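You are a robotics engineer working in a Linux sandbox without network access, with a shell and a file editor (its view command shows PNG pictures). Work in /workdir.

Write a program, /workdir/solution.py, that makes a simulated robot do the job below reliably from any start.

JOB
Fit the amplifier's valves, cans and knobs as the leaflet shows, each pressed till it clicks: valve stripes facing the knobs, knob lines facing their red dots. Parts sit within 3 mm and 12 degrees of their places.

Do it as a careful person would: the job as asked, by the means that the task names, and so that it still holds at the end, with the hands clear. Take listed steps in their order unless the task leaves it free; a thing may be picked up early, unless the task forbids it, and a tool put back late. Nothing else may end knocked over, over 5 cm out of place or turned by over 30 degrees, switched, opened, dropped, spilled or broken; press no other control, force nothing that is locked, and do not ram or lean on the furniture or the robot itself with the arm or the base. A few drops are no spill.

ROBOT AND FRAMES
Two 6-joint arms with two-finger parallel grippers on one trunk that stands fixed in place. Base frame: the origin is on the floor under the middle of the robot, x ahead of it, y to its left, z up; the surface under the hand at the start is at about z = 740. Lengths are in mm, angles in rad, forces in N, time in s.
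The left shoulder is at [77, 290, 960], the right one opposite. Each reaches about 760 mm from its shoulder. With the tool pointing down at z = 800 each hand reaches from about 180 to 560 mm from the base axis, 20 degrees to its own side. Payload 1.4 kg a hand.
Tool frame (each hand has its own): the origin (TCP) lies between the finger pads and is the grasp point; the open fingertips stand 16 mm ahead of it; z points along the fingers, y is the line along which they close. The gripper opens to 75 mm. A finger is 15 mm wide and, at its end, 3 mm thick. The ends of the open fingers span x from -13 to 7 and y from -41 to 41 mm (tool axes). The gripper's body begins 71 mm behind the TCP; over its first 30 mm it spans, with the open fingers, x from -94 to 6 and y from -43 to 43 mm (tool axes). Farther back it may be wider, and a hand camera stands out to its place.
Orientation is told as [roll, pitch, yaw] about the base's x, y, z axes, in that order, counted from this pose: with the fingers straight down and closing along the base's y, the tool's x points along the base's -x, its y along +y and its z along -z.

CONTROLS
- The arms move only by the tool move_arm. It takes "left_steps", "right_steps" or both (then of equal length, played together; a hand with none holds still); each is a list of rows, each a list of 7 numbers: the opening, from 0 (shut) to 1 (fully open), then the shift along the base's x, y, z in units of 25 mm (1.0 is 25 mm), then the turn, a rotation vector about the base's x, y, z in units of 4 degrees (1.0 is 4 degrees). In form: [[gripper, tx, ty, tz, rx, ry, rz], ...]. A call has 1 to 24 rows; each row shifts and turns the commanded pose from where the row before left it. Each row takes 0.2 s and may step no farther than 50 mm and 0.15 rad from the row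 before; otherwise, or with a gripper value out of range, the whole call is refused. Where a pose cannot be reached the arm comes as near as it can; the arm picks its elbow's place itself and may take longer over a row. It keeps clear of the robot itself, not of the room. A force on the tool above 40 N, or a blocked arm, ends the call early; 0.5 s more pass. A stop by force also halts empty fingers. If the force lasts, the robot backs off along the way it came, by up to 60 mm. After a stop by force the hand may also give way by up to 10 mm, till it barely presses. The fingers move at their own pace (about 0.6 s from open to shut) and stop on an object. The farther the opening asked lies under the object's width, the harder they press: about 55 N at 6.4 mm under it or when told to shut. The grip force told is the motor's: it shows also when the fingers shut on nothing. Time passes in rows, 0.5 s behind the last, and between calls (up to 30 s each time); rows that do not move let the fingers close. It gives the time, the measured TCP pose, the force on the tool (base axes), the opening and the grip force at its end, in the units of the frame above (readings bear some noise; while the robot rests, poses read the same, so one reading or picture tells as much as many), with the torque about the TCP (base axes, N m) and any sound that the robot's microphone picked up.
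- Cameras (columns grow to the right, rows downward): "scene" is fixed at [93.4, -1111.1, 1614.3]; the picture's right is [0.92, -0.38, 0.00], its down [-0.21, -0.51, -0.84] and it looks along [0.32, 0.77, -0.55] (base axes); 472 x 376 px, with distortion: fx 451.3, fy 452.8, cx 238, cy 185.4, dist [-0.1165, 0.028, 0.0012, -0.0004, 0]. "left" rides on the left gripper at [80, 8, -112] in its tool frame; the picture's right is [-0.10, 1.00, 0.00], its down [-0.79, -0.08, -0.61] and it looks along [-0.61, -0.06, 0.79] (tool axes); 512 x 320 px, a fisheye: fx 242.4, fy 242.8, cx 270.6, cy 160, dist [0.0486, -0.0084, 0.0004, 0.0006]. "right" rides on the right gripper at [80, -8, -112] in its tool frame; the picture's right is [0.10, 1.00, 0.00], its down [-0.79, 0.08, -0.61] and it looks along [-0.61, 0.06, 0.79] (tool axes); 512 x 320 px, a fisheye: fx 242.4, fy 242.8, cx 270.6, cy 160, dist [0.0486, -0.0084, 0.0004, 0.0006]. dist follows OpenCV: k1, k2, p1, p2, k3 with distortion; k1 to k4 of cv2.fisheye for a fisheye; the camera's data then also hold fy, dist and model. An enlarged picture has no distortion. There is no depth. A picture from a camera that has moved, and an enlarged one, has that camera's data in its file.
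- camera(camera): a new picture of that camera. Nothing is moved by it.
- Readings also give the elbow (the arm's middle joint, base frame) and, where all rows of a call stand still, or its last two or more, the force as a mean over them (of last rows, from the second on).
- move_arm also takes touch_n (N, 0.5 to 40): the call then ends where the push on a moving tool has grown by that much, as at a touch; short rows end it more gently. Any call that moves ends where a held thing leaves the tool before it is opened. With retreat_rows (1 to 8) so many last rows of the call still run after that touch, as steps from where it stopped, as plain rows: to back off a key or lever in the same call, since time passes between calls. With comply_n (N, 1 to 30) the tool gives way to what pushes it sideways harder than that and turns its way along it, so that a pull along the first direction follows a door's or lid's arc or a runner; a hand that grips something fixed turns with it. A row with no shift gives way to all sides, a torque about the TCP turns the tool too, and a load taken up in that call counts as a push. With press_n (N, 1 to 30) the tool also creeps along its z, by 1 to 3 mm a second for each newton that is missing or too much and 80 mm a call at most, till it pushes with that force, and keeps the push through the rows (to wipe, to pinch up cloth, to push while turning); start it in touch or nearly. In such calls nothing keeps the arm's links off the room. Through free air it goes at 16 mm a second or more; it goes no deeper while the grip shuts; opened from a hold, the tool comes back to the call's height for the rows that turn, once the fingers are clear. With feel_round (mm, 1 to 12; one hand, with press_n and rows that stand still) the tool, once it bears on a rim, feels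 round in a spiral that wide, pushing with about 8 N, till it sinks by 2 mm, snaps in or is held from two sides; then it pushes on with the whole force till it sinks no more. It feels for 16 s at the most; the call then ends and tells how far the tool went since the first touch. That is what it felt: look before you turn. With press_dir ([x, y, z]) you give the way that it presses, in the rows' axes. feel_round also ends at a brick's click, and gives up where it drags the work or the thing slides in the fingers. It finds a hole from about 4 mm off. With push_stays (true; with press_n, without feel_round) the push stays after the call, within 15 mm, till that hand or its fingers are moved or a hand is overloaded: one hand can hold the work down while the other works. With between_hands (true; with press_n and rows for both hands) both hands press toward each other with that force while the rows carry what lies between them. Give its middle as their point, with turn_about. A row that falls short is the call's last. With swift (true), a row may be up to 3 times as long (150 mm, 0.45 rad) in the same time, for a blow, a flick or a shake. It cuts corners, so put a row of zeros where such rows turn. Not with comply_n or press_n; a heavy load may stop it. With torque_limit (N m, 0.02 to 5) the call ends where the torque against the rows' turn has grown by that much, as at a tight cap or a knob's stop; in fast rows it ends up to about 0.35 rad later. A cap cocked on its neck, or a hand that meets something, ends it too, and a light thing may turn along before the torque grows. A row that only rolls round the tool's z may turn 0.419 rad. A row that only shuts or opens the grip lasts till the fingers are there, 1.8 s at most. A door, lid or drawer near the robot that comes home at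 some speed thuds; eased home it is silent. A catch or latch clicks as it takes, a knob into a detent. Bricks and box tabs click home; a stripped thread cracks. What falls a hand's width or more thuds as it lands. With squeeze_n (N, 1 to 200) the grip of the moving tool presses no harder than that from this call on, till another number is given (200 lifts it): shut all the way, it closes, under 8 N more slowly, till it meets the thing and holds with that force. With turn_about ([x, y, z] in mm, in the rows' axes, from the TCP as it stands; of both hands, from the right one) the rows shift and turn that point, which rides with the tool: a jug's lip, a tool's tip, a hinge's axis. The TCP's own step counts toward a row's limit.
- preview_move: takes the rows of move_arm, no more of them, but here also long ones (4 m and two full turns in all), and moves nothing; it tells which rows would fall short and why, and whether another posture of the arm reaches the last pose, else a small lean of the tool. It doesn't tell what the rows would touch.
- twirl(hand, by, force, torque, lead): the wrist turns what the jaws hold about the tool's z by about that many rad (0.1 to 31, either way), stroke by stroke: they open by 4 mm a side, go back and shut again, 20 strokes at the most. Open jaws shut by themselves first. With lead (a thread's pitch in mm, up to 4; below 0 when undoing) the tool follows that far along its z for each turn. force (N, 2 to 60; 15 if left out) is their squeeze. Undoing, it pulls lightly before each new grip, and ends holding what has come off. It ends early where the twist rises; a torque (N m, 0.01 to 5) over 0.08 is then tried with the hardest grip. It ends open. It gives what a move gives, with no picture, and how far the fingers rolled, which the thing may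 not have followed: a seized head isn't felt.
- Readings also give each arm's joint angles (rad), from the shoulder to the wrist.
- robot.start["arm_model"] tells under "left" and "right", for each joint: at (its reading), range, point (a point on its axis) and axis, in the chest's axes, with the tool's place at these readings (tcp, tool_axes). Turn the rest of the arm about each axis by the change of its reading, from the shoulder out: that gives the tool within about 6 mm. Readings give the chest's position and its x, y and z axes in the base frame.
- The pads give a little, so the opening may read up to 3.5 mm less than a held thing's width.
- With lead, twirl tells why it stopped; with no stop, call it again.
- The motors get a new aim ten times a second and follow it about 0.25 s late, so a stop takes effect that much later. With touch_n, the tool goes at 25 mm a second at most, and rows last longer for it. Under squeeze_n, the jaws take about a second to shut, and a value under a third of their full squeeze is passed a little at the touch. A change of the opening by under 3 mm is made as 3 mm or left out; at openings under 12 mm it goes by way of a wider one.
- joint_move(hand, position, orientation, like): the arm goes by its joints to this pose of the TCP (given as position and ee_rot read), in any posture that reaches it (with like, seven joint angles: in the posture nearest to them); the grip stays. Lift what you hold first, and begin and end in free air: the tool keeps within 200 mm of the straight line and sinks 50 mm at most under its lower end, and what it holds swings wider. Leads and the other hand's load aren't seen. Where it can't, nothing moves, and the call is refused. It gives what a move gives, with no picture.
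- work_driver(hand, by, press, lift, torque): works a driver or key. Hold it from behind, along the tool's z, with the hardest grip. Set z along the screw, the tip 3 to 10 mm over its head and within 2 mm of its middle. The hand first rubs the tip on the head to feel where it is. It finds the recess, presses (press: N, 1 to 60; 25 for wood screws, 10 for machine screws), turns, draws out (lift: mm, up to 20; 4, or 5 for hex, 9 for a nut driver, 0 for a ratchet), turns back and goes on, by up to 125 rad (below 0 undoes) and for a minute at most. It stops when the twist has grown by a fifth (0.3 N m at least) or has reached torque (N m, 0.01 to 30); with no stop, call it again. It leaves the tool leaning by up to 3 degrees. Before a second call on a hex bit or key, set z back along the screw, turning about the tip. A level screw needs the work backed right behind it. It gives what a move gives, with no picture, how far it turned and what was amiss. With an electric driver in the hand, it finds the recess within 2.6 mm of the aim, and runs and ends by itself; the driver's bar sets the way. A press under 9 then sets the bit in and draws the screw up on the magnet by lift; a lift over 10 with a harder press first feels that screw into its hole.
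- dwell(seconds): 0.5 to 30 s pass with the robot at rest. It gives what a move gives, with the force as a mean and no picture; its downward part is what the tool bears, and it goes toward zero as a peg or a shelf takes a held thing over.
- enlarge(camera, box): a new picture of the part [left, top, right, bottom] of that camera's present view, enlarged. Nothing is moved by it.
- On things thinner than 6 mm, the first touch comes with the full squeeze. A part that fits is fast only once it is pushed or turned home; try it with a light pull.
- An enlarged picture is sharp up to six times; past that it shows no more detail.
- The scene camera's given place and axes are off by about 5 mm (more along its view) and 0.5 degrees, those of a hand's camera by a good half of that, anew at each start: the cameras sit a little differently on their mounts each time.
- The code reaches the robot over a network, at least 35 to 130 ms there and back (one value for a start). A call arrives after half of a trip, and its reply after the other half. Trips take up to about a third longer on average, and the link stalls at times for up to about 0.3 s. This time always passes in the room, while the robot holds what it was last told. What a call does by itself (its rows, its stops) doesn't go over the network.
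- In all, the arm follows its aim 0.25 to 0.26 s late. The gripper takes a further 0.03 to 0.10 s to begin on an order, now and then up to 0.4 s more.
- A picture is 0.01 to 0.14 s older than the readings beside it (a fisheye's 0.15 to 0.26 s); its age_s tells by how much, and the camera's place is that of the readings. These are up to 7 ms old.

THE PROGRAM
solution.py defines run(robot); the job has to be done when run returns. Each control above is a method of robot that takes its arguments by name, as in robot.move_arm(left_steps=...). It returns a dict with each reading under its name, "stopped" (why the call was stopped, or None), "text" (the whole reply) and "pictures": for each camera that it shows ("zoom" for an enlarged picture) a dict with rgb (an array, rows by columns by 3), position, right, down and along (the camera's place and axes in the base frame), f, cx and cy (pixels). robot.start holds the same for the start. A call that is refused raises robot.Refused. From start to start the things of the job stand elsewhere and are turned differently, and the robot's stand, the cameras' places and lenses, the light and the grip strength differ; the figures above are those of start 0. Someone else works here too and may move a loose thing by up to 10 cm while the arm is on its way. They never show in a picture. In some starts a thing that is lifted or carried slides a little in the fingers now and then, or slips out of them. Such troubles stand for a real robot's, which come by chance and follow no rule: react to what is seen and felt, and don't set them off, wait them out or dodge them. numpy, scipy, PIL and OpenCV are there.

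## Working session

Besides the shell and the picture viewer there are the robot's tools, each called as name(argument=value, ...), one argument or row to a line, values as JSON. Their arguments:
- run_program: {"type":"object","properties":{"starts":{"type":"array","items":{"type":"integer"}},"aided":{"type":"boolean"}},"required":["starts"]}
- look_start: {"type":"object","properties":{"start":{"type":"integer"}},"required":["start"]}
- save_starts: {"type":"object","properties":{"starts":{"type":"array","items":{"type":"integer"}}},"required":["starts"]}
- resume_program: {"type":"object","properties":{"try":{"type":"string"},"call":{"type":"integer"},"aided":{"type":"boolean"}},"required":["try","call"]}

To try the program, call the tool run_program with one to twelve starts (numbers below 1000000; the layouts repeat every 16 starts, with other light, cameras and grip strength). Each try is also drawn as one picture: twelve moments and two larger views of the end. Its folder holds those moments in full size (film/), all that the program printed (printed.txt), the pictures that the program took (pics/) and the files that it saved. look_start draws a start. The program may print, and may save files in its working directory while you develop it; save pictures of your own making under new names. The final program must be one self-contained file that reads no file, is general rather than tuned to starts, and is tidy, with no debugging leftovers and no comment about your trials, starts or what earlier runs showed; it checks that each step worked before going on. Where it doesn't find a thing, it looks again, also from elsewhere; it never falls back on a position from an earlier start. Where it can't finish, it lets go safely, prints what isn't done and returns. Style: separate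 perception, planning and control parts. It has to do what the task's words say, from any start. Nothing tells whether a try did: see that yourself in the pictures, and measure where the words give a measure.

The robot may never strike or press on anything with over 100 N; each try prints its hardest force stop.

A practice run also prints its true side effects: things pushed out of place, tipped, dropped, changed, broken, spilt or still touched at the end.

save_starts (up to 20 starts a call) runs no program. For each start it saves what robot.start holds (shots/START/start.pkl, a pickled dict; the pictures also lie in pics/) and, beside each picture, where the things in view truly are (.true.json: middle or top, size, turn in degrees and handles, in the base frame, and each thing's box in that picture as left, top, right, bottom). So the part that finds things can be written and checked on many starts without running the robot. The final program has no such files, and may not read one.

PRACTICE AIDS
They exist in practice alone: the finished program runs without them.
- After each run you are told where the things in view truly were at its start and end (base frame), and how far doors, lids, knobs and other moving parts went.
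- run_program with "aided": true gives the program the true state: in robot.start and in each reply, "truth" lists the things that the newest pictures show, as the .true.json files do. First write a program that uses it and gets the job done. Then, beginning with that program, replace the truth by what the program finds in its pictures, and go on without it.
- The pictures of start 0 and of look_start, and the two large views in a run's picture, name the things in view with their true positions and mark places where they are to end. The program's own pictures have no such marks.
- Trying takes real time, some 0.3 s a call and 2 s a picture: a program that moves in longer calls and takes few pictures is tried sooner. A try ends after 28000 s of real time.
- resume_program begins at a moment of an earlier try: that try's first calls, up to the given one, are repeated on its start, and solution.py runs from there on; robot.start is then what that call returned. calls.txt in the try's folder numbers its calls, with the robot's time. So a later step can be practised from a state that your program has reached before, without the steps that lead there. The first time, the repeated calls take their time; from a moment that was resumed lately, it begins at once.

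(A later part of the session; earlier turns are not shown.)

```bash
cd /workdir; cat src/d_scene.py src/f_control.py src/b_things.py
```

```text
class Scene:
    """What is known of the things on the table, kept up to date from views."""
    TABLE = ((250, -620), (860, 620))
    SURE = 1.55     # a part that is found again with this merit is not searched for
    ANY_LEAFLET = box(np.eye(4), (650, -450, 700), (950, 450, 1010))

    def __init__(self):
        self.calibration, self.segmenter = Calibration(), Segmenter()
        self.boards, self.leaflet = [], None
        self.loose = []
        self.fitted = []    # kind and place of each part that is home

    def home(self, kind, place):
        return seat(kind, place, self.calibration.amplifier)

    def open_places(self, kind):
        return [place for place in kind.places if (kind, place) not in self.fitted]

    def loose_parts(self, kind):
        return [part for part in self.loose if part.kind is kind]

    def complete(self):
        """Whether all things of the job have been found."""
        return self.leaflet is not None and all(len(self.loose_parts(kind)) >= len(self.open_places(kind)) for kind in KINDS)

    def fixtures(self):
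        """The solids of all that is known and is no loose part."""
        solids = [board_solid(T) for T in self.boards]
        solids += [leaflet_solid(self.leaflet)] if self.leaflet is not None else []
        solids += amplifier_solids(self.calibration.amplifier) if self.calibration.places else []
        return solids + [solid for kind, place in self.fitted for solid in part_solids(kind, self.home(kind, place))]

    def solids(self, without=None):
        return self.fixtures() + [solid for part in self.loose if part is not without
                                  for solid in part_solids(part.kind, part.pose)]

    def obstacles(self, without=None):
        """The known solids, and wherever the leaflet may stand until it is found."""
        return self.solids(without) + [self.ANY_LEAFLET] * (self.leaflet is None)

    def fix_on_plate(self, view, search=False):
        """Places a view by the plate's dots, if it shows them, and learns from it."""
        calibration, fix = self.calibration, None
        spread, trusted = calibration.spread(view.hand), len(calibration.sightings[view.hand]) >= 3
        if trusted:
            fix = track_plate(view, inverse(calibration.amplifier) @ view.camera, spread)
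        if fix is None and search:
            fix = search_plate(view, spread)
            found = None if fix is None else view.camera @ inverse(fix.camera)
            if fix and (not calibration.places or trusted and np.any(distance(found, calibration.amplifier) > np.array([8, 0.04]))):
                calibration.new_place(found)
        if fix is None:
            return
        if len(fix.dots) >= 12:
            calibration.add(view.hand, view.q, view.lag, fix)
            calibration.solve()
        view.move_to(calibration.amplifier @ fix.camera)
        view.dots, view.slack = len(fix.dots), 0.2 if len(fix.dots) >= 12 else 0.5

    def fix_like(self, view, anchor):
        """Places a view by an earlier one from the same posture, if that saw more of the plate."""
        if anchor.dots > view.dots and joint_travel(anchor.q, view.q) < 6:
            view.move_to(anchor.camera @ inverse(self.calibration.camera(anchor)) @ self.calibration.camera(view))
            view.dots, view.slack = anchor.dots, anchor.slack

    def map(self, views):
        """Finds the boards, the leaflet and the loose parts in views of the whole table."""
        amplifier = amplifier_solids(self.calibration.amplifier)
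        if not self.fitted:
            self.boards = detect_boards(views, amplifier)
        if not self.fitted or self.leaflet is None:
            self.leaflet = detect_leaflet(views, amplifier)
        self.revise(views, *self.TABLE)

    def revise(self, views, low, high):
        """Brings the loose parts between two corners of the table up to date."""
        unseen, known = [], []
        for part in self.loose:
            solids = self.solids(part)
            if np.any(part.middle[:2] < low) or np.any(part.middle[:2] > high) \
                    or agreement(part.kind, part.pose[None], views, solids)[1] < 1.2:
                unseen.append(part)
                continue
            T, merit = refit(part.kind, part.pose, views, solids)
            if T[:3, 2] @ part.pose[:3, 2] < 0.9 or np.linalg.norm(apply(T, part.kind.middle) - part.middle) > 6:
                part.may_have_rolled(180)
            known.append((part, T, merit))
        for part, T, _ in known:
            part.pose = T
        fitted = [Part(kind, self.home(kind, place)) for kind, place in self.fitted]
        taken = fitted + [part for part, _, merit in known if merit > self.SURE]
        wanted = [kind for kind in KINDS if sum(part.kind is kind for part in taken) < len(kind.places)]
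        candidates = [(part, 1.08 * merit) for part, _, merit in known] + detect_parts(wanted, views, low, high, self.fixtures(), taken)
        seen = []
        for part, merit in sorted(candidates, key=lambda pair: -pair[1]):
            if merit > 0 and not any(overlap(part, other) for other in fitted + seen):
                seen.append(part)
        self.loose = seen + [part for part in unseen if not any(overlap(part, other) for other in seen)]
        for part in seen:
            read_mark(part, views, self.solids(part))

    def revise_near(self, views, point, reach=110):
        for k, T in enumerate(self.boards):
            if board_solid(T).distance(point) < reach:
                others = [solid for solid in self.solids() if solid.round or solid.half[2] > 10]
                self.boards[k] = fit_board(T, views, others, 1.5)
        self.revise(views, point[:2] - reach, point[:2] + reach)

    def strike_missing(self, views):
        """Takes each part off the fitted ones that the views show not to be in its place."""
        for kind, place in list(self.fitted):
            home = self.home(kind, place)
            others = [solid for solid in self.solids() if solid.distance(apply(home, kind.middle)) > 0]
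            (score,), (sight,) = agreement(kind, home[None], views, others)
            if sight > 1 and score < 0.2 and not (kind is DRIVER and (CAN, place) in self.fitted):
                print(f"A {kind.name} is no longer in its place.")
                self.fitted.remove((kind, place))

    def least_seen(self, views, side):
        """The place on one side of the table that most needs another view, and how well it is seen.
        Places near a board count for more, as the parts lie there."""
        cells = plane_grid(np.arange(330, 800, 30.0), side * np.arange(0, 560, 30.0), 765)
        solids = self.fixtures()
        seen = sum((in_sight(view, cells, solids) * np.minimum(view.scale(cells) / 1.3, 1)**2 for view in views), 0 * cells[..., 0])
        covered = np.min([solid.distance(cells) for solid in solids if solid.half[2] > 20], 0) < 25
        near_board = ndimage.gaussian_filter(votes(views, [BOARD], cells)[0][0], 2.5, mode="constant")
        need = ndimage.gaussian_filter(np.exp(-seen) * ~covered * np.clip(near_board / 0.1, 0.08, 1), 2, mode="constant")
        k = np.unravel_index(np.argmax(need), need.shape)
        return cells[k], -np.log(need[k] + 1e-9)
# ======================================================================================
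# Control
# ======================================================================================

class Trouble(Exception):
    """A step did not work out."""


class Arms:
    """Drives the arms by their joints' readings, and takes calibrated pictures."""
    STICTION = np.array([0.13, 0.33, 0.12, 0.2, 0.22, 0.2]) * DEG
    FISHEYE = (np.array([[242.4, 0, 270.6], [0, 242.8, 160], [0, 0, 1]]), np.array([0.0486, -0.0084, 0.0004, 0.0006]))

    def __init__(self, robot, calibration):
        self.robot, self.calibration = robot, calibration
        self.reply = robot.start
        self.command = {hand: self.read_pose(hand) for hand in HANDS}
        self.opening = {hand: FULL_OPENING for hand in HANDS}
        self.droop = {hand: np.zeros(6) for hand in HANDS}
        self.sounds = []
        self.rows = {hand: 0 for hand in HANDS}     # played since the commanded pose was last set outright

    def read_pose(self, hand):
        R = Rotation.from_euler("xyz", self.reply[f"{hand}_ee_rot"]).as_matrix()
        return pose(R @ TOOL_DOWN, self.reply[f"{hand}_position"])

    def joints(self, hand):
        return backward(hand, self.read_pose(hand))[0]

    def aim(self, hand):
        return backward(hand, self.command[hand])[0]

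    def tool(self, hand):
        q = self.joints(hand)
        return self.calibration.tool(hand, q, self.aim(hand) - q)

    def width(self, hand):
        return self.reply[f"{hand}_gripper_width"]

    def call(self, control, **arguments):
        """Runs a control and keeps its readings and sounds; tells what went wrong, if anything."""
        try:
            self.reply = getattr(self.robot, control)(**arguments)
        except self.robot.Refused as refusal:
            return f"refused: {refusal}"
        self.sounds += [line for line in self.reply["text"].splitlines() if line.startswith("heard")]
        return self.reply["stopped"] or "a row fell short" * ("out of reach" in self.reply["text"])

    def play(self, hand, postures, rest=0):
        """Commands one posture per row, then `rest` still rows. Raises Trouble at a stop."""
        poses = list(forward(hand, np.reshape(postures, (-1, 6))))
        poses += [poses[-1] if poses else self.command[hand]] * rest
        for first in range(0, len(poses), 24):
            rows = []
            for T in poses[first:first + 24]:
                before, self.command[hand] = self.command[hand], T
                rows.append([float(self.opening[hand] / FULL_OPENING), *((T[:3, 3] - before[:3, 3]) / 25).tolist(),
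                             *(rotation_vector(T[:3, :3] @ before[:3, :3].T) / (4 * DEG)).tolist()])
            self.rows[hand] += len(rows)
            why = self.call("move_arm", **{f"{hand}_steps": rows})
            if why:
                self.wait()
                self.set_command(hand, self.read_pose(hand))
                raise Trouble(f"the {hand} arm: {why}")

    def set_command(self, hand, T):
        """Sets the commanded pose outright, which clears the errors that rows add up."""
        angles = Rotation.from_matrix(T[:3, :3] @ TOOL_DOWN).as_euler("xyz")
        self.command[hand] = T
        if not self.call("joint_move", hand=hand, position=T[:3, 3].tolist(), orientation=angles.tolist(),
                         like=self.reply[f"{hand}_joint angles"]):
            self.rows[hand] = 0

    def travel(self, hand, path):
        """Moves through free air and comes to rest."""
        self.follow(hand, path, rest=2)
        if self.rows[hand] > 80:
            self.set_command(hand, self.command[hand])

    def follow(self, hand, path, step=40.0, rest=0):
        """Moves through postures at up to `step` mm a row, gently at both ends."""
        path = np.vstack([self.aim(hand), *path])
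        fine = np.vstack([np.linspace(a, b, 12, endpoint=False) for a, b in zip(path, path[1:])] + [path[-1]])
        far, angle = distance(forward(hand, fine[:-1]), forward(hand, fine[1:]))
        along = np.concatenate([[0], np.cumsum(np.maximum(far / step, angle / min(0.13, step / 150)) + 1e-9)])
        count = int(np.ceil(along[-1])) + 2
        speed = np.minimum(np.minimum(np.arange(count) + 1, np.arange(count, 0, -1)) / 3, 1)
        marks = np.cumsum(speed) / speed.sum() * along[-1]
        self.play(hand, np.stack([np.interp(marks, along, column) for column in fine.T], 1), rest)

    def slide(self, hand, T, step=15.0, learn=0.0):
        """Moves the tool in a straight line, leading each joint by its friction and its droop.
        In free air, a share of the miss is learnt as droop."""
        q, margin = self.calibration.joints(hand, straight(self.tool(hand), T, 8))
        if margin.min() < 0:
            raise Trouble(f"the {hand} arm cannot reach along its way")
        heading = np.diff(np.vstack([self.joints(hand), q]), axis=0)
        self.follow(hand, q + self.droop[hand] + self.STICTION * np.clip(heading / (0.15 * DEG), -1, 1), step, 1)
        droop = self.droop[hand] + learn * (q[-1] - self.calibration.joints(hand, self.tool(hand))[0])
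        self.droop[hand] = np.clip(droop, -0.7 * DEG, 0.7 * DEG)

    def miss(self, hand, T, point=PAD):
        return apply(T, point) - apply(self.tool(hand), point)

    def reach(self, hand, T, step, tolerance, tries=4):
        """Slides the tool to a pose, and corrects it until the pads are within tolerance."""
        for _ in range(tries):
            self.slide(hand, T, step, 0.4)
            if np.linalg.norm(self.miss(hand, T)) < tolerance:
                break

    def push(self, hand, force):
        """One stroke in which the pads bear down with a force, by leading the soft joints."""
        q = self.joints(hand) + self.droop[hand]
        path = q + np.linspace(0, 1, 41)[:, None] * force * pressing_lead(hand, q)
        path = np.clip(path, JOINT_LOW + 0.02, JOINT_HIGH - 0.02)
        far, angle = distance(forward(hand, path[:-1]), forward(hand, path[1:]))
        count = int(np.clip(np.ceil(40 * max(far.max() / 44, angle.max() / 0.13)), 4, 10))
        ramp = path[np.rint(np.linspace(0, 40, count + 1)).astype(int)]
        try:
            self.play(hand, np.vstack([ramp[1:], ramp[-1], ramp[::-1], ramp[0]]))
        except Trouble:
            pass    # a stop on force has ended the stroke, which is all it could do anyway

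    def clicked(self):
        """Whether a click was heard since the last time of asking."""
        heard, self.sounds = any("snap" in sound or "click" in sound for sound in self.sounds), []
        return heard

    def set_opening(self, hand, opening):
        self.opening[hand] = min(opening, FULL_OPENING)
        self.play(hand, [], 2)

    def shut(self, hand):
        self.opening[hand] = 0.0
        self.play(hand, [], 4)

    def wait(self):
        self.call("dwell", seconds=0.5)

    def look(self, hand, target, radius):
        """An enlarged picture of the ball about the target."""
        x, y, z = apply(inverse(self.tool(hand) @ self.calibration.mount(hand)), target)
        z = max(z, 30)
        ends = np.array([[(x - radius, y), (x + radius, y), (x, y)]]) / z
        left, right, middle = cv2.fisheye.distortPoints(ends, *self.FISHEYE)[0]
        row = np.clip(middle[1], 5, 315)
        window = [np.clip(left[0], 0, 480), row - 4, np.clip(right[0], 32, 512), row + 4]
        picture = self.robot.enlarge(camera=hand, box=[int(round(v)) for v in window])["pictures"]["zoom"]
        q = self.joints(hand)
        view = View(picture, None)
        view.hand, view.q, view.lag, view.width = hand, q, self.aim(hand) - q, self.width(hand)
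        view.camera = self.calibration.camera(view)
        return view


# ======================================================================================
# The things of the job
# ======================================================================================

TABLE_Z = 740.0
BOARD_Z = 758.0
PLATE_Z = 795.0
SOCKETS = ((0, 62), (-108, -4), (108, -4), (-40, -6), (40, -6))
DIALS = ((0, -68, 21), (-82, -70, 16.5), (82, -70, 16.5))


# What the segmenter tells apart: ten exclusive classes, then three features.
_, BOARD, LEAFLET, BROWN_BASE, BLACK_BASE, RED_BASE, GLASS, METAL, BLACK_KNOB, RED_KNOB, TOP, BOTTOM, MARK = range(13)


@dataclass(eq=False)
class Kind:
    """A turned part. Its z is its axis, with z = 0 at the face that sits on the plate,
    and its x points to its stripe or line."""
    name: str
    label: int          # the class of its first piece; a second one is glass
    pieces: tuple       # the profile of each convex piece, as rows of radius and height
    drums: tuple        # (radius, from height, to height) of cylinders that enclose it
    grips: tuple        # heights at which the fingers may hold it
    places: tuple       # where it belongs on the plate
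    facing: float       # where its x must point on the plate, or None
    rim: float          # its height above the seat when it stands on what it should go on
    hover: float        # from this height it is clear of all that it goes on

    @property
    def top(self):
        return self.drums[-1][2]

    @property
    def middle(self):
        return np.array([0, 0, self.top / 2])

    @property
    def width(self):
        return 2 * max(radius for radius, _, _ in self.drums)

    @property
    def is_valve(self):
        return len(self.pieces) > 1

    def width_at(self, height):
        radii, heights = np.vstack(self.pieces).T
        return 2 * np.max([np.interp(height + d, heights, radii) for d in (-5, 0, 5)], 0)


def valve(name, label, base, bulb, grips, places, hover):
    bulb = np.array(bulb, float)
    return Kind(name, label, (np.array([(15, 0), (15, base)], float), bulb),
                ((10, -14, 0), (15.3, 0, base), (bulb[:, 0].max(), base, bulb[-1, 1])),
                grips, places, -np.pi / 2, 14, hover)


def knob(name, label, radius, places):
    profile = np.array([(radius, 0), (radius, 17), (radius - 1, 18)], float)
    return Kind(name, label, (profile,), ((radius, 0, 18),), (5, 9, 13), places, np.pi / 2, 12, 17)


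RECTIFIER = valve("rectifier valve", BROWN_BASE, 20,
                  [(13.9, 20), (19.5, 42), (19.4, 52), (14.1, 77.3), (8.5, 82.6), (0, 84)], (10, 47), SOCKETS[:1], 16)
POWER = valve("power valve", BLACK_BASE, 20,
              [(14.85, 23), (14.85, 72), (13.7, 80.5), (8, 84.6), (0, 86)], (10, 34, 62), SOCKETS[1:3], 16)
DRIVER = valve("driver valve", RED_BASE, 18,
               [(14, 21), (14, 47), (12.9, 54.6), (7.5, 58.6), (0, 60)], (9, 29, 41), SOCKETS[3:], 26)
CAN = Kind("screening can", METAL, (np.array([(22, 0), (22, 66), (20.4, 69)], float),), ((22, 0, 69),),
           (12, 34, 55), SOCKETS[3:], None, 10, 63)
VOLUME = knob("volume knob", BLACK_KNOB, 17, (DIALS[0][:2],))
TONE = knob("tone knob", RED_KNOB, 12.5, (DIALS[1][:2], DIALS[2][:2]))
KINDS = (RECTIFIER, POWER, DRIVER, CAN, VOLUME, TONE)


@dataclass(eq=False)
class Part:
    kind: Kind
    pose: np.ndarray
    odds: np.ndarray = field(default_factory=lambda: np.full(360, 1 / 360))  # of its mark, by degree from its x

    @property
    def middle(self):
        return apply(self.pose, self.kind.middle)

    @property
    def lying(self):
        return abs(self.pose[2, 2]) < 0.9

    def oriented(self, within=10):
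        """Whether its mark, if it has one, is known to be within so many degrees of its x."""
        return self.kind.facing is None or self.odds[np.arange(-within, within + 1)].sum() > 0.9

    def may_have_rolled(self, degrees):
        self.odds = ndimage.gaussian_filter1d(self.odds, degrees, mode="wrap")


@dataclass(eq=False)
class Solid:
    """A box, or a cylinder about its z, given by its middle and its half sizes."""
    pose: np.ndarray
    half: tuple
    round: bool = False

    def distance(self, points):
        x, y, z = np.abs(np.tensordot(self.pose[:3, :3].T, points - self.pose[:3, 3], (1, -1)))
        gaps = [np.hypot(x, y) - self.half[0]] if self.round else [x - self.half[0], y - self.half[1]]
        gaps.append(z - self.half[2])
        return np.sqrt(sum(np.maximum(gap, 0)**2 for gap in gaps)) + np.minimum(np.max(gaps, 0), 0)


def box(T, low, high):
    low, high = np.array(low, float), np.array(high, float)
    return Solid(T @ pose(p=(low + high) / 2), (high - low) / 2)


def drum(T, radius, low, high):
    return Solid(T @ pose(p=(0, 0, (low + high) / 2)), (radius, radius, (high - low) / 2), True)


def part_solids(kind, T):
    return [drum(T, *size) for size in kind.drums]


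def amplifier_solids(T):
    solids = [box(T, (-152, -101, -55), (152, 101, 0))]
    solids += [box(T, (x - 39, 37, 0), (x + 39, 97, 58)) for x in (-92.5, 92.5)]
    solids += [drum(T @ pose(p=(x, y, 0)), 19, 0, 10) for x, y in DRIVER.places]
    return solids + [drum(T @ pose(p=(x, y, 0)), 4, 0, 15) for x, y, _ in DIALS]


def board_solid(T):
    return box(T, (-65, -100, -18), (65, 100, 0))


def leaflet_sheet(T):
    """The pose of the middle of the leaflet's leaning sheet, from that of its foot."""
    return T @ pose(turn(0, -np.arctan2(134, 265)), (0, -29.5, 132.5))


def leaflet_solid(T):
    return box(leaflet_sheet(T), (-211, -1, -149), (211, 14, 150))


def seat(kind, place, amplifier):
    """The pose of a part that is home."""
    return amplifier @ pose(turn(2, kind.facing or 0.0), (*place, 0))
```

```bash
cd /workdir; cat src/d_parts.py
```

```text
# ======================================================================================
# Perception: segmenting pictures, and finding the parts, boards and leaflet in them
# ======================================================================================

class Segmenter:
    """A small U-Net that labels each pixel; its weights are at the end of this file."""
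    LAYERS = ((3, 12, 24), (3, 24, 24), (1, 96, 32), (3, 32, 32), (1, 128, 32), (3, 32, 32), (1, 128, 32),
              (3, 32, 32), (3, 32, 32), (3, 32, 32), (3, 32, 24), (3, 24, 24), (1, 24, 13))
    COLOURS = np.float32([[0.4, 3, 1.5], [0.4, -3, 1.5], [0.4, 0, -3]])
    BEST_SCALE = 2.2  # pixels to the millimetre

    def __init__(self):
        stream = io.BytesIO(lzma.decompress(base64.b85decode("".join(WEIGHTS.split()))))
        self.layers = []
        for size, inputs, outputs in self.LAYERS:
            step, bias = np.frombuffer(stream.read(4 * outputs), "<f2").astype(np.float32).reshape(2, -1)
            weights = np.frombuffer(stream.read(size * size * inputs * outputs), np.int8)
            self.layers.append((weights.reshape(size, size * inputs, outputs) * step, bias))

    def layer(self, index, x, floor=0.0):
        weights, out = self.layers[index]
        size, (rows, columns, _) = len(weights), x.shape
        x = np.pad(x, ((size // 2,) * 2, (size // 2,) * 2, (0, 0)))
        x = np.concatenate([x[:, k:k + columns] for k in range(size)], -1)
        for k in range(size):
            out = out + x[k:k + rows] @ weights[k]
        return np.maximum(out, floor)

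    def __call__(self, rgb, scale):
        def halved(x):
            return np.concatenate([x[i::2, j::2] for i in (0, 1) for j in (0, 1)], -1)

        def doubled(x):
            return cv2.resize(x, None, fx=2, fy=2, interpolation=cv2.INTER_LINEAR)

        size = [16 * max(4, round(n * min(1, self.BEST_SCALE / scale) / 16)) for n in rgb.shape[1::-1]]
        x = (np.log(cv2.resize(rgb, size, interpolation=cv2.INTER_AREA) + np.float32(12)) - 4.5) @ self.COLOURS
        levels = []
        for index in (0, 2, 4, 6):
            x = self.layer(index, halved(x))
            x = x + self.layer(index + 1, x)
            levels.append(x)
        x = levels[2] + doubled(x + self.layer(8, x))
        x = levels[1] + doubled(x + self.layer(9, x))
        x = levels[0] + doubled(self.layer(10, x))
        odds = np.exp(np.minimum(self.layer(12, x + self.layer(11, x), -60), 60))
        odds[..., :TOP] /= odds[..., :TOP].sum(-1, keepdims=True)
        odds[..., TOP:] /= 1 + odds[..., TOP:]
        return np.ascontiguousarray(np.moveaxis(np.uint8(255 * odds + 0.5), -1, 0))


def hidden(eyes, points, solids, balls):
    """Whether the sight line from each eye to each point is cut by a solid or a ball."""
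    eyes, points = np.broadcast_arrays(eyes, points)
    length = np.linalg.norm(eyes - points, axis=-1)
    back = (eyes - points) / length[..., None]

    def passes(centres, radii):
        ahead = back @ centres.T - np.sum(back * points, -1, keepdims=True)
        along = np.clip(ahead, 0, length[..., None])
        square = np.sum(points**2, -1, keepdims=True) + np.sum(centres**2, -1) - 2 * points @ centres.T
        return (square - 2 * along * ahead + along**2 < radii**2) & (along < length[..., None] - 45)

    cut = np.zeros(length.shape, bool) if balls is None else passes(balls[0], balls[1] + 1).any(-1)
    for solid in solids:
        near = passes(solid.pose[None, :3, 3], np.linalg.norm(solid.half))[..., 0] & ~cut
        if near.any():
            steps = np.minimum(np.arange(4, 240, 5), length[near, None])
            cut[near] = solid.distance(points[near, None] + back[near, None] * steps[..., None]).min(-1) < 0
    return cut


def in_sight(view, points, solids):
    """Whether each point is in the picture with nothing known before it."""
    seen = view.inside(view.project(points), 3)
    seen[seen] = ~hidden(view.camera[:3, 3], points[seen], solids, view.balls)
    return seen


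CIRCLE = turn(2, np.arange(360) * DEG)[:, :, 0]


def lathe(profile, step=5):
    profile = np.array(profile, float)
    return (profile[:, 0, None, None] * CIRCLE[::step] + profile[:, 1, None, None] * UP).reshape(-1, 3)


def outlines_of(kind):
    """The convex shapes that a part shows: points, label, and the side a flat one is seen from."""
    shapes = [(lathe(profile), label, 0) for profile, label in zip(kind.pieces, (kind.label, GLASS))]
    shapes.append((lathe(kind.pieces[0][:1]), BOTTOM, -1))
    return shapes if kind.is_valve else shapes + [(lathe(kind.pieces[0][-1:]), TOP, 1)]


BOARD_OUTLINE = [(np.vstack([10 * CIRCLE[::30] + (x, y, z) for x in (-55, 55) for y in (-90, 90) for z in (-18, 0)]), BOARD, 0)]
SHEET = apply(leaflet_sheet(np.eye(4)), plane_grid(np.linspace(-210, 210, 15), np.linspace(-148, 148, 11))[..., [0, 2, 1]]).reshape(-1, 3)


def hull_points(view, T, points, spacing):
    """Evenly spaced points on the outline of a convex body, and their outward normals in the picture."""
    points = points[apply(inverse(view.camera) @ T, points)[:, 2] > 25]
    if len(points) < 12:
        return np.zeros((0, 3)), np.zeros((0, 2))
    pixels = view.project(apply(T, points))
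    ring = cv2.convexHull(pixels.astype(np.float32), returnPoints=False)[:, 0]
    ring = np.append(ring, ring[0])
    along = np.concatenate([[0], np.cumsum(np.linalg.norm(np.diff(points[ring], axis=0), axis=1))])
    marks = np.arange(spacing / 2, along[-1], spacing)
    side = np.searchsorted(along, marks) - 1
    tangent = unit(pixels[ring[side + 1]] - pixels[ring[side]])
    return np.stack([np.interp(marks, along, column) for column in points[ring].T], 1), tangent[:, ::-1] * [1, -1]


def visible_outlines(outlines, T, views, solids, spacing=2.0):
    """For each outline in each view: the view's index, the label, and the points in sight with their normals."""
    lines = []
    for v, view in enumerate(views):
        eye = apply(inverse(T), view.camera[:3, 3])
        for cloud, label, side in outlines:
            if side == 0 or side * unit(eye - cloud.mean(0))[2] > 0.2:
                points, normals = hull_points(view, T, cloud, spacing)
                seen = in_sight(view, apply(T, points), solids)
                lines += [(v, label, points[seen], normals[seen])] * bool(seen.any())
    return lines


def label_edges(view, label, points, pixels, normals, scale, reach):
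    """How far (mm) outside each outline point its label ends, the weight of that, and whether it ends near."""
    across = np.linspace(-1, 1, 13)[:, None] * reach
    chance = view.chance(label, pixels[:, None] + (normals * scale[:, None])[:, None] * across)
    offset = (chance[:, 1:] + chance[:, :-1]).mean(1) * reach - reach
    found = chance[:, :2].mean(1) * (1 - chance[:, -2:].mean(1))
    return offset, found / (1 + (2 * offset / reach)**2) / (reach**2 / 9 + (1.2 / scale)**2), found


def picture_edges(kind, view, label, points, pixels, normals, scale, reach):
    """Like label_edges, from the steps of colour in the picture itself. A valve's waist is left out,
    as the glass bends it."""
    scale = scale.mean()
    step = max(reach * scale / 4, 0.6)
    across, beside = np.arange(-11, 12) * step, np.arange(-2, 3) * scale * 0.45
    grid = pixels[:, None, None] + normals[:, None, None] * across[:, None, None] \
        + (normals[:, ::-1] * [-1, 1])[:, None, None] * beside[:, None]
    profile = sample(cv2.GaussianBlur(np.float32(view.rgb), (0, 0), max(0.8, 0.6 * step)), grid).mean(2)
    profile /= profile.mean(1, keepdims=True) + 12
    slope = np.linalg.norm(profile[:, 2:] - profile[:, :-2], axis=-1)
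    before, at, after = slope[:, :-2], slope[:, 1:-1], slope[:, 2:]
    peak = (at >= before) & (at > after)
    offsets = (across[2:-2] + step * parabola_peak(before, at, after) * peak) / scale
    weights = peak * at**2 / (at**2 + 0.15**2) * np.exp(-0.5 * (offsets / reach)**2)
    total = weights.sum(1)
    waist = kind.is_valve & (np.abs(points[:, 2] - kind.pieces[0][-1, 1] - 2) < 2.5)
    weight = total / (total + 0.15) * ~waist / (4 * reach**2)
    return np.sum(weights * offsets, 1) / (total + 1e-9), weight, weights.max(1)


def fit_outlines(outlines, T, views, solids, prior, reaches=(9, 6, 4, 3, 2, 2, 1.5, 1.5), spacing=2.0, edges=label_edges):
    """The pose near T at which a thing's outlines lie best on edges, and the share that do.

    prior(T) gives weighted misses of what else is known about the pose. In each view the
    outlines may shift by about its slack, and swell a little.
    """
    steps = np.array([1e-2] * 3 + [1e-4] * 3)
    warps = np.zeros((len(views), 3))
    stiffness = np.ravel([(view.slack, view.slack, 0.3) for view in views]) ** -2.0
    for stage, reach in enumerate(reaches):
        if stage % 2 == 0:
            lines = visible_outlines(outlines, T, views, solids, spacing)
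        near = np.array([T] + [nudged(T, step) for step in np.diag(steps)])
        misses = np.array([prior(moved) for moved in near])
        J = (misses[1:] - misses[0]).T / steps
        H = np.diag(np.concatenate([[1e-3] * 3 + [1] * 3, stiffness]))
        H[:6, :6] += J.T @ J
        b = np.concatenate([-J.T @ misses[0], -stiffness * warps.ravel()])
        on_edge = [np.zeros(5)]
        for v, label, points, normals in lines:
            view, world = views[v], apply(near, points)
            scale, pixels = view.scale(world[0]), view.project(world)
            warped = pixels[0] + (warps[v, :2] + warps[v, 2] * normals) * scale[:, None]
            offset, weight, found = edges(view, label, points, warped, normals, scale, reach)
            weight /= 2 if label in (GLASS, TOP, BOTTOM) else 1
            J = np.zeros((len(points), len(b)))
            J[:, :6] = np.sum((pixels[1:] - pixels[0]) * normals, -1).T / steps / scale[:, None]
            J[:, 6 + 3 * v:9 + 3 * v] = np.column_stack([normals, np.ones(len(points))])
            H, b = H + J.T @ (J * weight[:, None]), b + J.T @ (weight * offset)
            on_edge.append(found)
        x = np.linalg.solve(H, b)
        T, warps = nudged(T, x[:6]), warps + x[6:].reshape(-1, 3)
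    return T, np.concatenate(on_edge).mean()


def near_pose(kind, T, shift, tilt):
    """A prior that keeps a part near a pose, and keeps its roll."""
    about = pose(p=kind.middle)
    return lambda moved: difference(T @ about, moved @ about) / [shift, shift, shift, tilt, tilt, 1e-3]


def level_at(z):
    """A prior that keeps a thing level at a height."""
    return lambda T: np.array([(T[2, 3] - z) / 0.3, T[2, 0] / 1e-3, T[2, 1] / 1e-3])


@functools.cache
def surface_of(kind):
    """Points on a part with their normals, and whether each is glass, top and bottom."""
    rows = []
    for piece, profile in enumerate(kind.pieces):
        heights = np.arange(profile[0, 1] + 2, profile[-1, 1] - 1, 4 if kind.top < 20 else 7)
        for radius, height in zip(np.interp(heights, profile[:, 1], profile[:, 0]), heights):
            rows += [(*(radius - 1) * out[:2], height, *out, piece, 0, 0) for out in CIRCLE[::30]]
    for (radius, height), side in ((kind.pieces[0][0], -1), (kind.pieces[-1][-1], 1)):
        shares = (0.85,) if kind.is_valve else (0.35, 0.6, 0.8)
        rows += [(*point, 0, 0, side, 0, side > 0, side < 0) for share in shares * bool(radius)
                 for point in lathe([(radius * share, height)], 40)]
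    return np.array(rows, float)


def agreement(kind, poses, views, solids, grain=1.0):
    """How well (0 to 1) the labels show a part at each pose, and how many views' worth of it was in sight.
    What is hidden is judged on a lattice of `grain` mm."""
    surface = surface_of(kind)
    glass, top, bottom = surface[:, 6:].T
    points = apply(poses, surface[:, :3])
    normals = surface[:, 3:6] @ np.swapaxes(poses[:, :3, :3], 1, 2)
    cells = np.rint((points - points.mean((0, 1))) / grain).reshape(-1, 3)
    _, first, cell = np.unique(cells @ [1, 1e3, 1e6], return_index=True, return_inverse=True)
    probes = points.mean((0, 1)) + grain * cells[first]
    total, sight = np.zeros(len(poses)), np.zeros(len(poses))
    for view in views:
        seen = in_sight(view, probes, solids)
        if not seen.any():
            continue
        pixels = view.project(points)
        weight = np.maximum(np.sum(unit(view.camera[:3, 3] - points) * normals, -1), 0)
        weight *= view.inside(pixels) * seen[cell].reshape(weight.shape) / (weight.sum(1, keepdims=True) + 1e-6)
        chance = view.chance(kind.label, pixels)
        if kind.is_valve:
            chance = chance * (1 - 0.8 * glass) + view.chance(GLASS, pixels) * (0.6 + 0.4 * glass)
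        else:
            chance *= 1 - 0.4 * np.abs(view.chance(TOP, pixels) - top) - 0.4 * np.abs(view.chance(BOTTOM, pixels) - bottom)
        total, sight = total + np.sum(weight * chance, 1), sight + weight.sum(1)
    return total / (sight + 0.02), sight


def flipped(kind, T):
    return T @ pose(np.diag([1.0, -1, -1]), 2 * kind.middle)


def levelled(kind, T):
    """T made exactly upright or upside down if it is so within what a fit can tell."""
    axis = T[:3, 2]
    if abs(axis[2]) < np.cos((15 if kind.top < 20 else 5) * DEG):
        return T
    middle = apply(T, kind.middle)
    return along_axis(np.sign(axis[2]) * UP, middle, T[:3, 0]) @ pose(p=-kind.middle)


def refit(kind, T, views, solids):
    """A loose part's pose fitted from near T, and its merit: up to 2, and 0 if the part is not there."""
    for _ in range(3):
        start = T
        T, share = fit_outlines(outlines_of(kind), T, views, solids, near_pose(kind, T, 30, 1))
        if share > 0.7 or np.all(distance(start, T) < np.array([2, 0.05])):
            break
    if not kind.is_valve and np.diff(agreement(kind, np.array([T, flipped(kind, T)]), views, solids)[0]) > 0.01:
        T, share = fit_outlines(outlines_of(kind), flipped(kind, T), views, solids, near_pose(kind, flipped(kind, T), 30, 1))
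    T = levelled(kind, T)
    (score,), (sight,) = agreement(kind, T[None], views, solids)
    there = score > 0.55 and sight > 1.1 and TABLE_Z + 3 < apply(T, kind.middle)[2] < 880
    return T, there * (score + share) * min(1, 0.7 + sight / 6)


def fit_held(kind, T, tool, views, solids, play):
    """The pose of a part between the pads of a tool, where it is expected within `play` mm of T
    unless it has slid; its agreement, and how much of it was in sight."""
    def fitted(start, play, reaches):
        near = near_pose(kind, start, play, 0.03 * play)

        def prior(moved):
            part = inverse(tool) @ moved
            return np.concatenate([near(moved), [apply(part, kind.middle)[1] / 0.7, part[1, 2] / 0.017]])

        rough, share = fit_outlines(outlines_of(kind), start, views, solids, prior, reaches)
        fine = fit_outlines(outlines_of(kind), rough, views, solids, prior, (2, 1.4, 1, 0.7, 0.5, 0.4),
                            edges=functools.partial(picture_edges, kind))[0]
        (score,), (sight,) = agreement(kind, fine[None], views, solids)
        return score + share, fine, score, sight

    best = fitted(T, play, (4, 3, 2, 1.5, 1.5))
    if best[0] < 1.3:
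        guesses, far = slid_poses(kind, T, tool)
        scores = agreement(kind, guesses, views, solids, 4)[0] - 0.1 * np.tanh(far / 25)
        slid = fitted(guesses[np.argmax(scores)], 6, (6, 4, 3, 2, 2, 1.5, 1.5, 1.5))
        best = slid if slid[0] > best[0] + 0.15 else best
    return best[1:]


def slid_poses(kind, T, tool):
    """The poses that a part may have slid to between the pads, and how far (mm) each is from T."""
    pitch, height, off = (a.ravel() for a in np.meshgrid(
        np.arange(0, 360, 12) * DEG, np.arange(2, kind.top, 6), np.arange(-10, 11, 5)))
    held = inverse(tool) @ T
    upright = pose(turn(1, -np.arctan2(held[0, 2], held[2, 2])) @ held[:3, :3])
    guesses = tool @ pose(turn(1, pitch), PAD) @ pose(p=np.stack([off, 0 * off, -height], 1)) @ upright
    shift, angle = distance(T @ pose(p=kind.middle), guesses @ pose(p=kind.middle))
    return guesses, shift + 25 * angle


def votes(views, labels, points):
    """For each label, the share of views that show it at each point; and how many views see each point."""
    total, count = np.zeros((len(labels),) + points.shape[:-1], np.float32), np.zeros(points.shape[:-1], np.float32)
    for view in views:
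        blind = np.zeros(view.size[::-1], np.uint8)
        centres, radii = view.balls
        for pixel, radius, depth in zip(view.project(centres), radii, apply(inverse(view.camera), centres)[:, 2]):
            if depth > radius + 8:
                cv2.circle(blind, [int(p) for p in pixel], int(1.1 * radius * view.f / depth), 1, -1)
        pixels = view.project(points)
        seen = view.inside(pixels) & (view.scale(points) > 0.55)
        seen[seen] = sample(blind, pixels[seen], cv2.INTER_NEAREST) == 0
        count += seen
        for row, label in zip(total, labels):
            row[seen] += view.chance(label, pixels[seen])
    return total / (count + 0.7), count


def all_axes(count=300):
    heights = np.linspace(-1, 1, count)
    return unit(CIRCLE[np.arange(count) * 137 % 360] * np.sqrt(1 - heights**2)[:, None] + heights[:, None] * UP)


def detect_parts(kinds, views, low, high, solids, taken):
    """Parts that the views may show between two corners of the table besides those taken, each with its merit."""
    cells = np.stack(np.meshgrid(*map(np.arange, (*low, 744), (*high, 870), (6.0,) * 3), indexing="ij"), -1)
    found = []
    for kind, share in zip(kinds, votes(views, [kind.label for kind in kinds], cells)[0]):
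        share = ndimage.gaussian_filter(share**2, 2.0 if kind is CAN else 1.0)
        peaks = (share > 0.04) & (share == ndimage.maximum_filter(share, 5))
        centres = cells[peaks][np.argsort(-share[peaks])]
        for solid in (solid for part in taken for solid in part_solids(part.kind, part.pose)):
            centres = centres[solid.distance(centres) > 3]
        for centre in centres[:len(kind.places) + 2]:
            guesses = along_axis(all_axes(), centre) @ pose(p=-kind.pieces[0][-1, 1] / 2 * UP)
            scores = agreement(kind, guesses, views, solids, 200)[0]
            best = guesses[np.argmax(scores)]
            second = guesses[np.argmax(scores * (np.abs(guesses[:, :3, 2] @ best[:3, 2]) < 0.7))]
            fits = [refit(kind, T, views, solids) for T in (best, second)]
            found += [(Part(kind, T), merit) for T, merit in fits]
    return found


def overlap(a, b):
    """Whether two parts would stand in the same place."""
    core = apply(a.pose, np.linspace(0.2, 0.8, 5)[:, None] * 2 * a.kind.middle)
    return min(solid.distance(core).min() for solid in part_solids(b.kind, b.pose)) < 4


def detect_boards(views, solids):
    cells = plane_grid(np.arange(200, 900, 6.0), np.arange(-650, 650, 6.0), BOARD_Z)
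    share = votes(views, [BOARD], cells)[0][0]
    offsets = plane_grid(np.arange(-20, 21) * 6.0, np.arange(-20, 21) * 6.0)
    angles = np.arange(0, 180, 6) * DEG
    shapes = [np.all(np.abs(offsets @ turn(2, angle))[..., :2] < (65, 100), -1) for angle in angles]
    boards = []
    for _ in range(2):
        scores = np.array([cv2.filter2D(share, -1, np.float32(shape / shape.sum())) for shape in shapes])
        k, row, column = np.unravel_index(np.argmax(scores), scores.shape)
        if scores.max() > 0.3:
            boards.append(fit_board(pose(turn(2, angles[k]), cells[row, column]), views, solids))
            share[board_solid(boards[-1]).distance(cells) < 12] = 0
    return boards


def fit_board(T, views, solids, doubt=30.0):
    def prior(moved):
        return np.concatenate([level_at(BOARD_Z)(moved), difference(T, moved)[[0, 1, 5]] * [1, 1, 100] / doubt])

    return fit_outlines(BOARD_OUTLINE, T, views, solids, prior, (12, 8, 6, 4, 3, 3), 8)[0]


def detect_leaflet(views, solids):
    cells = np.stack(np.meshgrid(np.arange(560, 1060, 10.0), np.arange(-600, 600, 10.0), np.arange(745, 1010, 10.0),
                                 indexing="ij"), -1)
    share, count = votes(views, [LEAFLET], cells)
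    evidence = (share[0] - 0.35) * (count > 0)
    x, y, yaw = np.meshgrid(np.arange(690, 940, 10), np.arange(-380, 380, 20), np.arange(-120, -59, 5) * DEG)
    guesses = pose(turn(2, yaw.ravel()), np.stack([x.ravel(), y.ravel(), np.full(x.size, TABLE_Z)], 1))
    index = (apply(guesses, SHEET) - cells[0, 0, 0]) / 10
    scores = ndimage.map_coordinates(evidence, np.moveaxis(index, -1, 0), order=0).mean(1)
    if scores.max() < 0.1:
        return None
    guesses, scores = guesses[scores > scores.max() / 2], scores[scores > scores.max() / 2]
    sheets, hits = inverse(leaflet_sheet(guesses)), []
    for view in views:
        pixels = plane_grid(*(np.arange(20, size, 40) for size in view.size))[..., :2].reshape(-1, 2)
        eyes = apply(sheets, view.camera[:3, 3])[:, None]
        rays = view.rays(pixels[view.chance(LEAFLET, pixels) > 0.8]) @ np.swapaxes(sheets[:, :3, :3], 1, 2)
        hits.append(np.all(np.abs(eyes - rays * eyes[..., 1:2] / rays[..., 1:2]) < (210, 1, 149), -1))
    best = guesses[np.argmax(scores + np.hstack(hits).mean(1))]
    return fit_outlines([(SHEET, LEAFLET, 0)], best, views, solids, level_at(TABLE_Z),
                        (30, 22, 16, 12, 10, 10), 12)[0]


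def mark_patches(kind):
    """Rows of points round a part that its mark would cross, and their normals."""
    if kind.is_valve:
        heights = np.linspace(3, kind.pieces[0][-1, 1] - 2, 6)
        return 15.4 * CIRCLE + heights[:, None, None] * UP, CIRCLE
    radii = np.linspace(0.5, 0.88, 6) * kind.width / 2
    return radii[:, None, None] * CIRCLE + kind.top * UP, np.tile(UP, (360, 1))


def read_mark(part, views, solids):
    """Updates the odds of where a part's mark is, and rolls its pose to the likeliest place."""
    if part.kind.facing is None:
        return
    points, normals = mark_patches(part.kind)
    points, normals = apply(part.pose, points), normals @ part.pose[:3, :3].T
    total, watched = np.zeros(360), np.zeros(360)
    for view in views:
        pixels = view.project(points)
        weight = face_on(part.kind, view.camera[:3, 3], points, normals) * in_sight(view, points, solids)
        weight *= np.maximum(view.chance(part.kind.label, pixels), view.chance(MARK, pixels))
        weight *= min(view.scale(part.middle) / 1.6, 1)**2
        total, watched = total + np.mean(weight * view.chance(MARK, pixels), 0), watched + weight.mean(0)
    profile = total / (watched + 0.15)
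    peak = np.argmax(ndimage.gaussian_filter1d(profile, 4, mode="wrap"))
    if profile[peak] > 0.4:
        around = peak + np.arange(-20, 21)
        angle = np.average(around, weights=profile[around % 360]**2)
        whole = watched[around[8:-8] % 360].min() > 0.12
        odds = np.exp(-0.5 * (wrapped((np.arange(360) - angle) * DEG) / DEG / (2 if whole else 5.5))**2)
        odds *= 1 if whole else part.odds + 1e-4
    else:
        odds = (part.odds + 1e-5) * np.exp(-4 * ndimage.uniform_filter1d(np.minimum(watched - 4 * total, 1.5), 12, mode="wrap"))
    peak = np.argmax(ndimage.gaussian_filter1d(odds, 3, mode="wrap"))
    part.pose, part.odds = part.pose @ pose(turn(2, peak * DEG)), np.roll(odds / odds.sum(), -peak)


def face_on(kind, eyes, points, normals):
    """How well (0 to 1) each eye would see a mark at each point of a part; a knob's top glares when seen aslant."""
    return np.clip(2.5 * np.sum(unit(eyes - points) * normals, -1) - (0.4 if kind.is_valve else 0.85), 0, 1)
```

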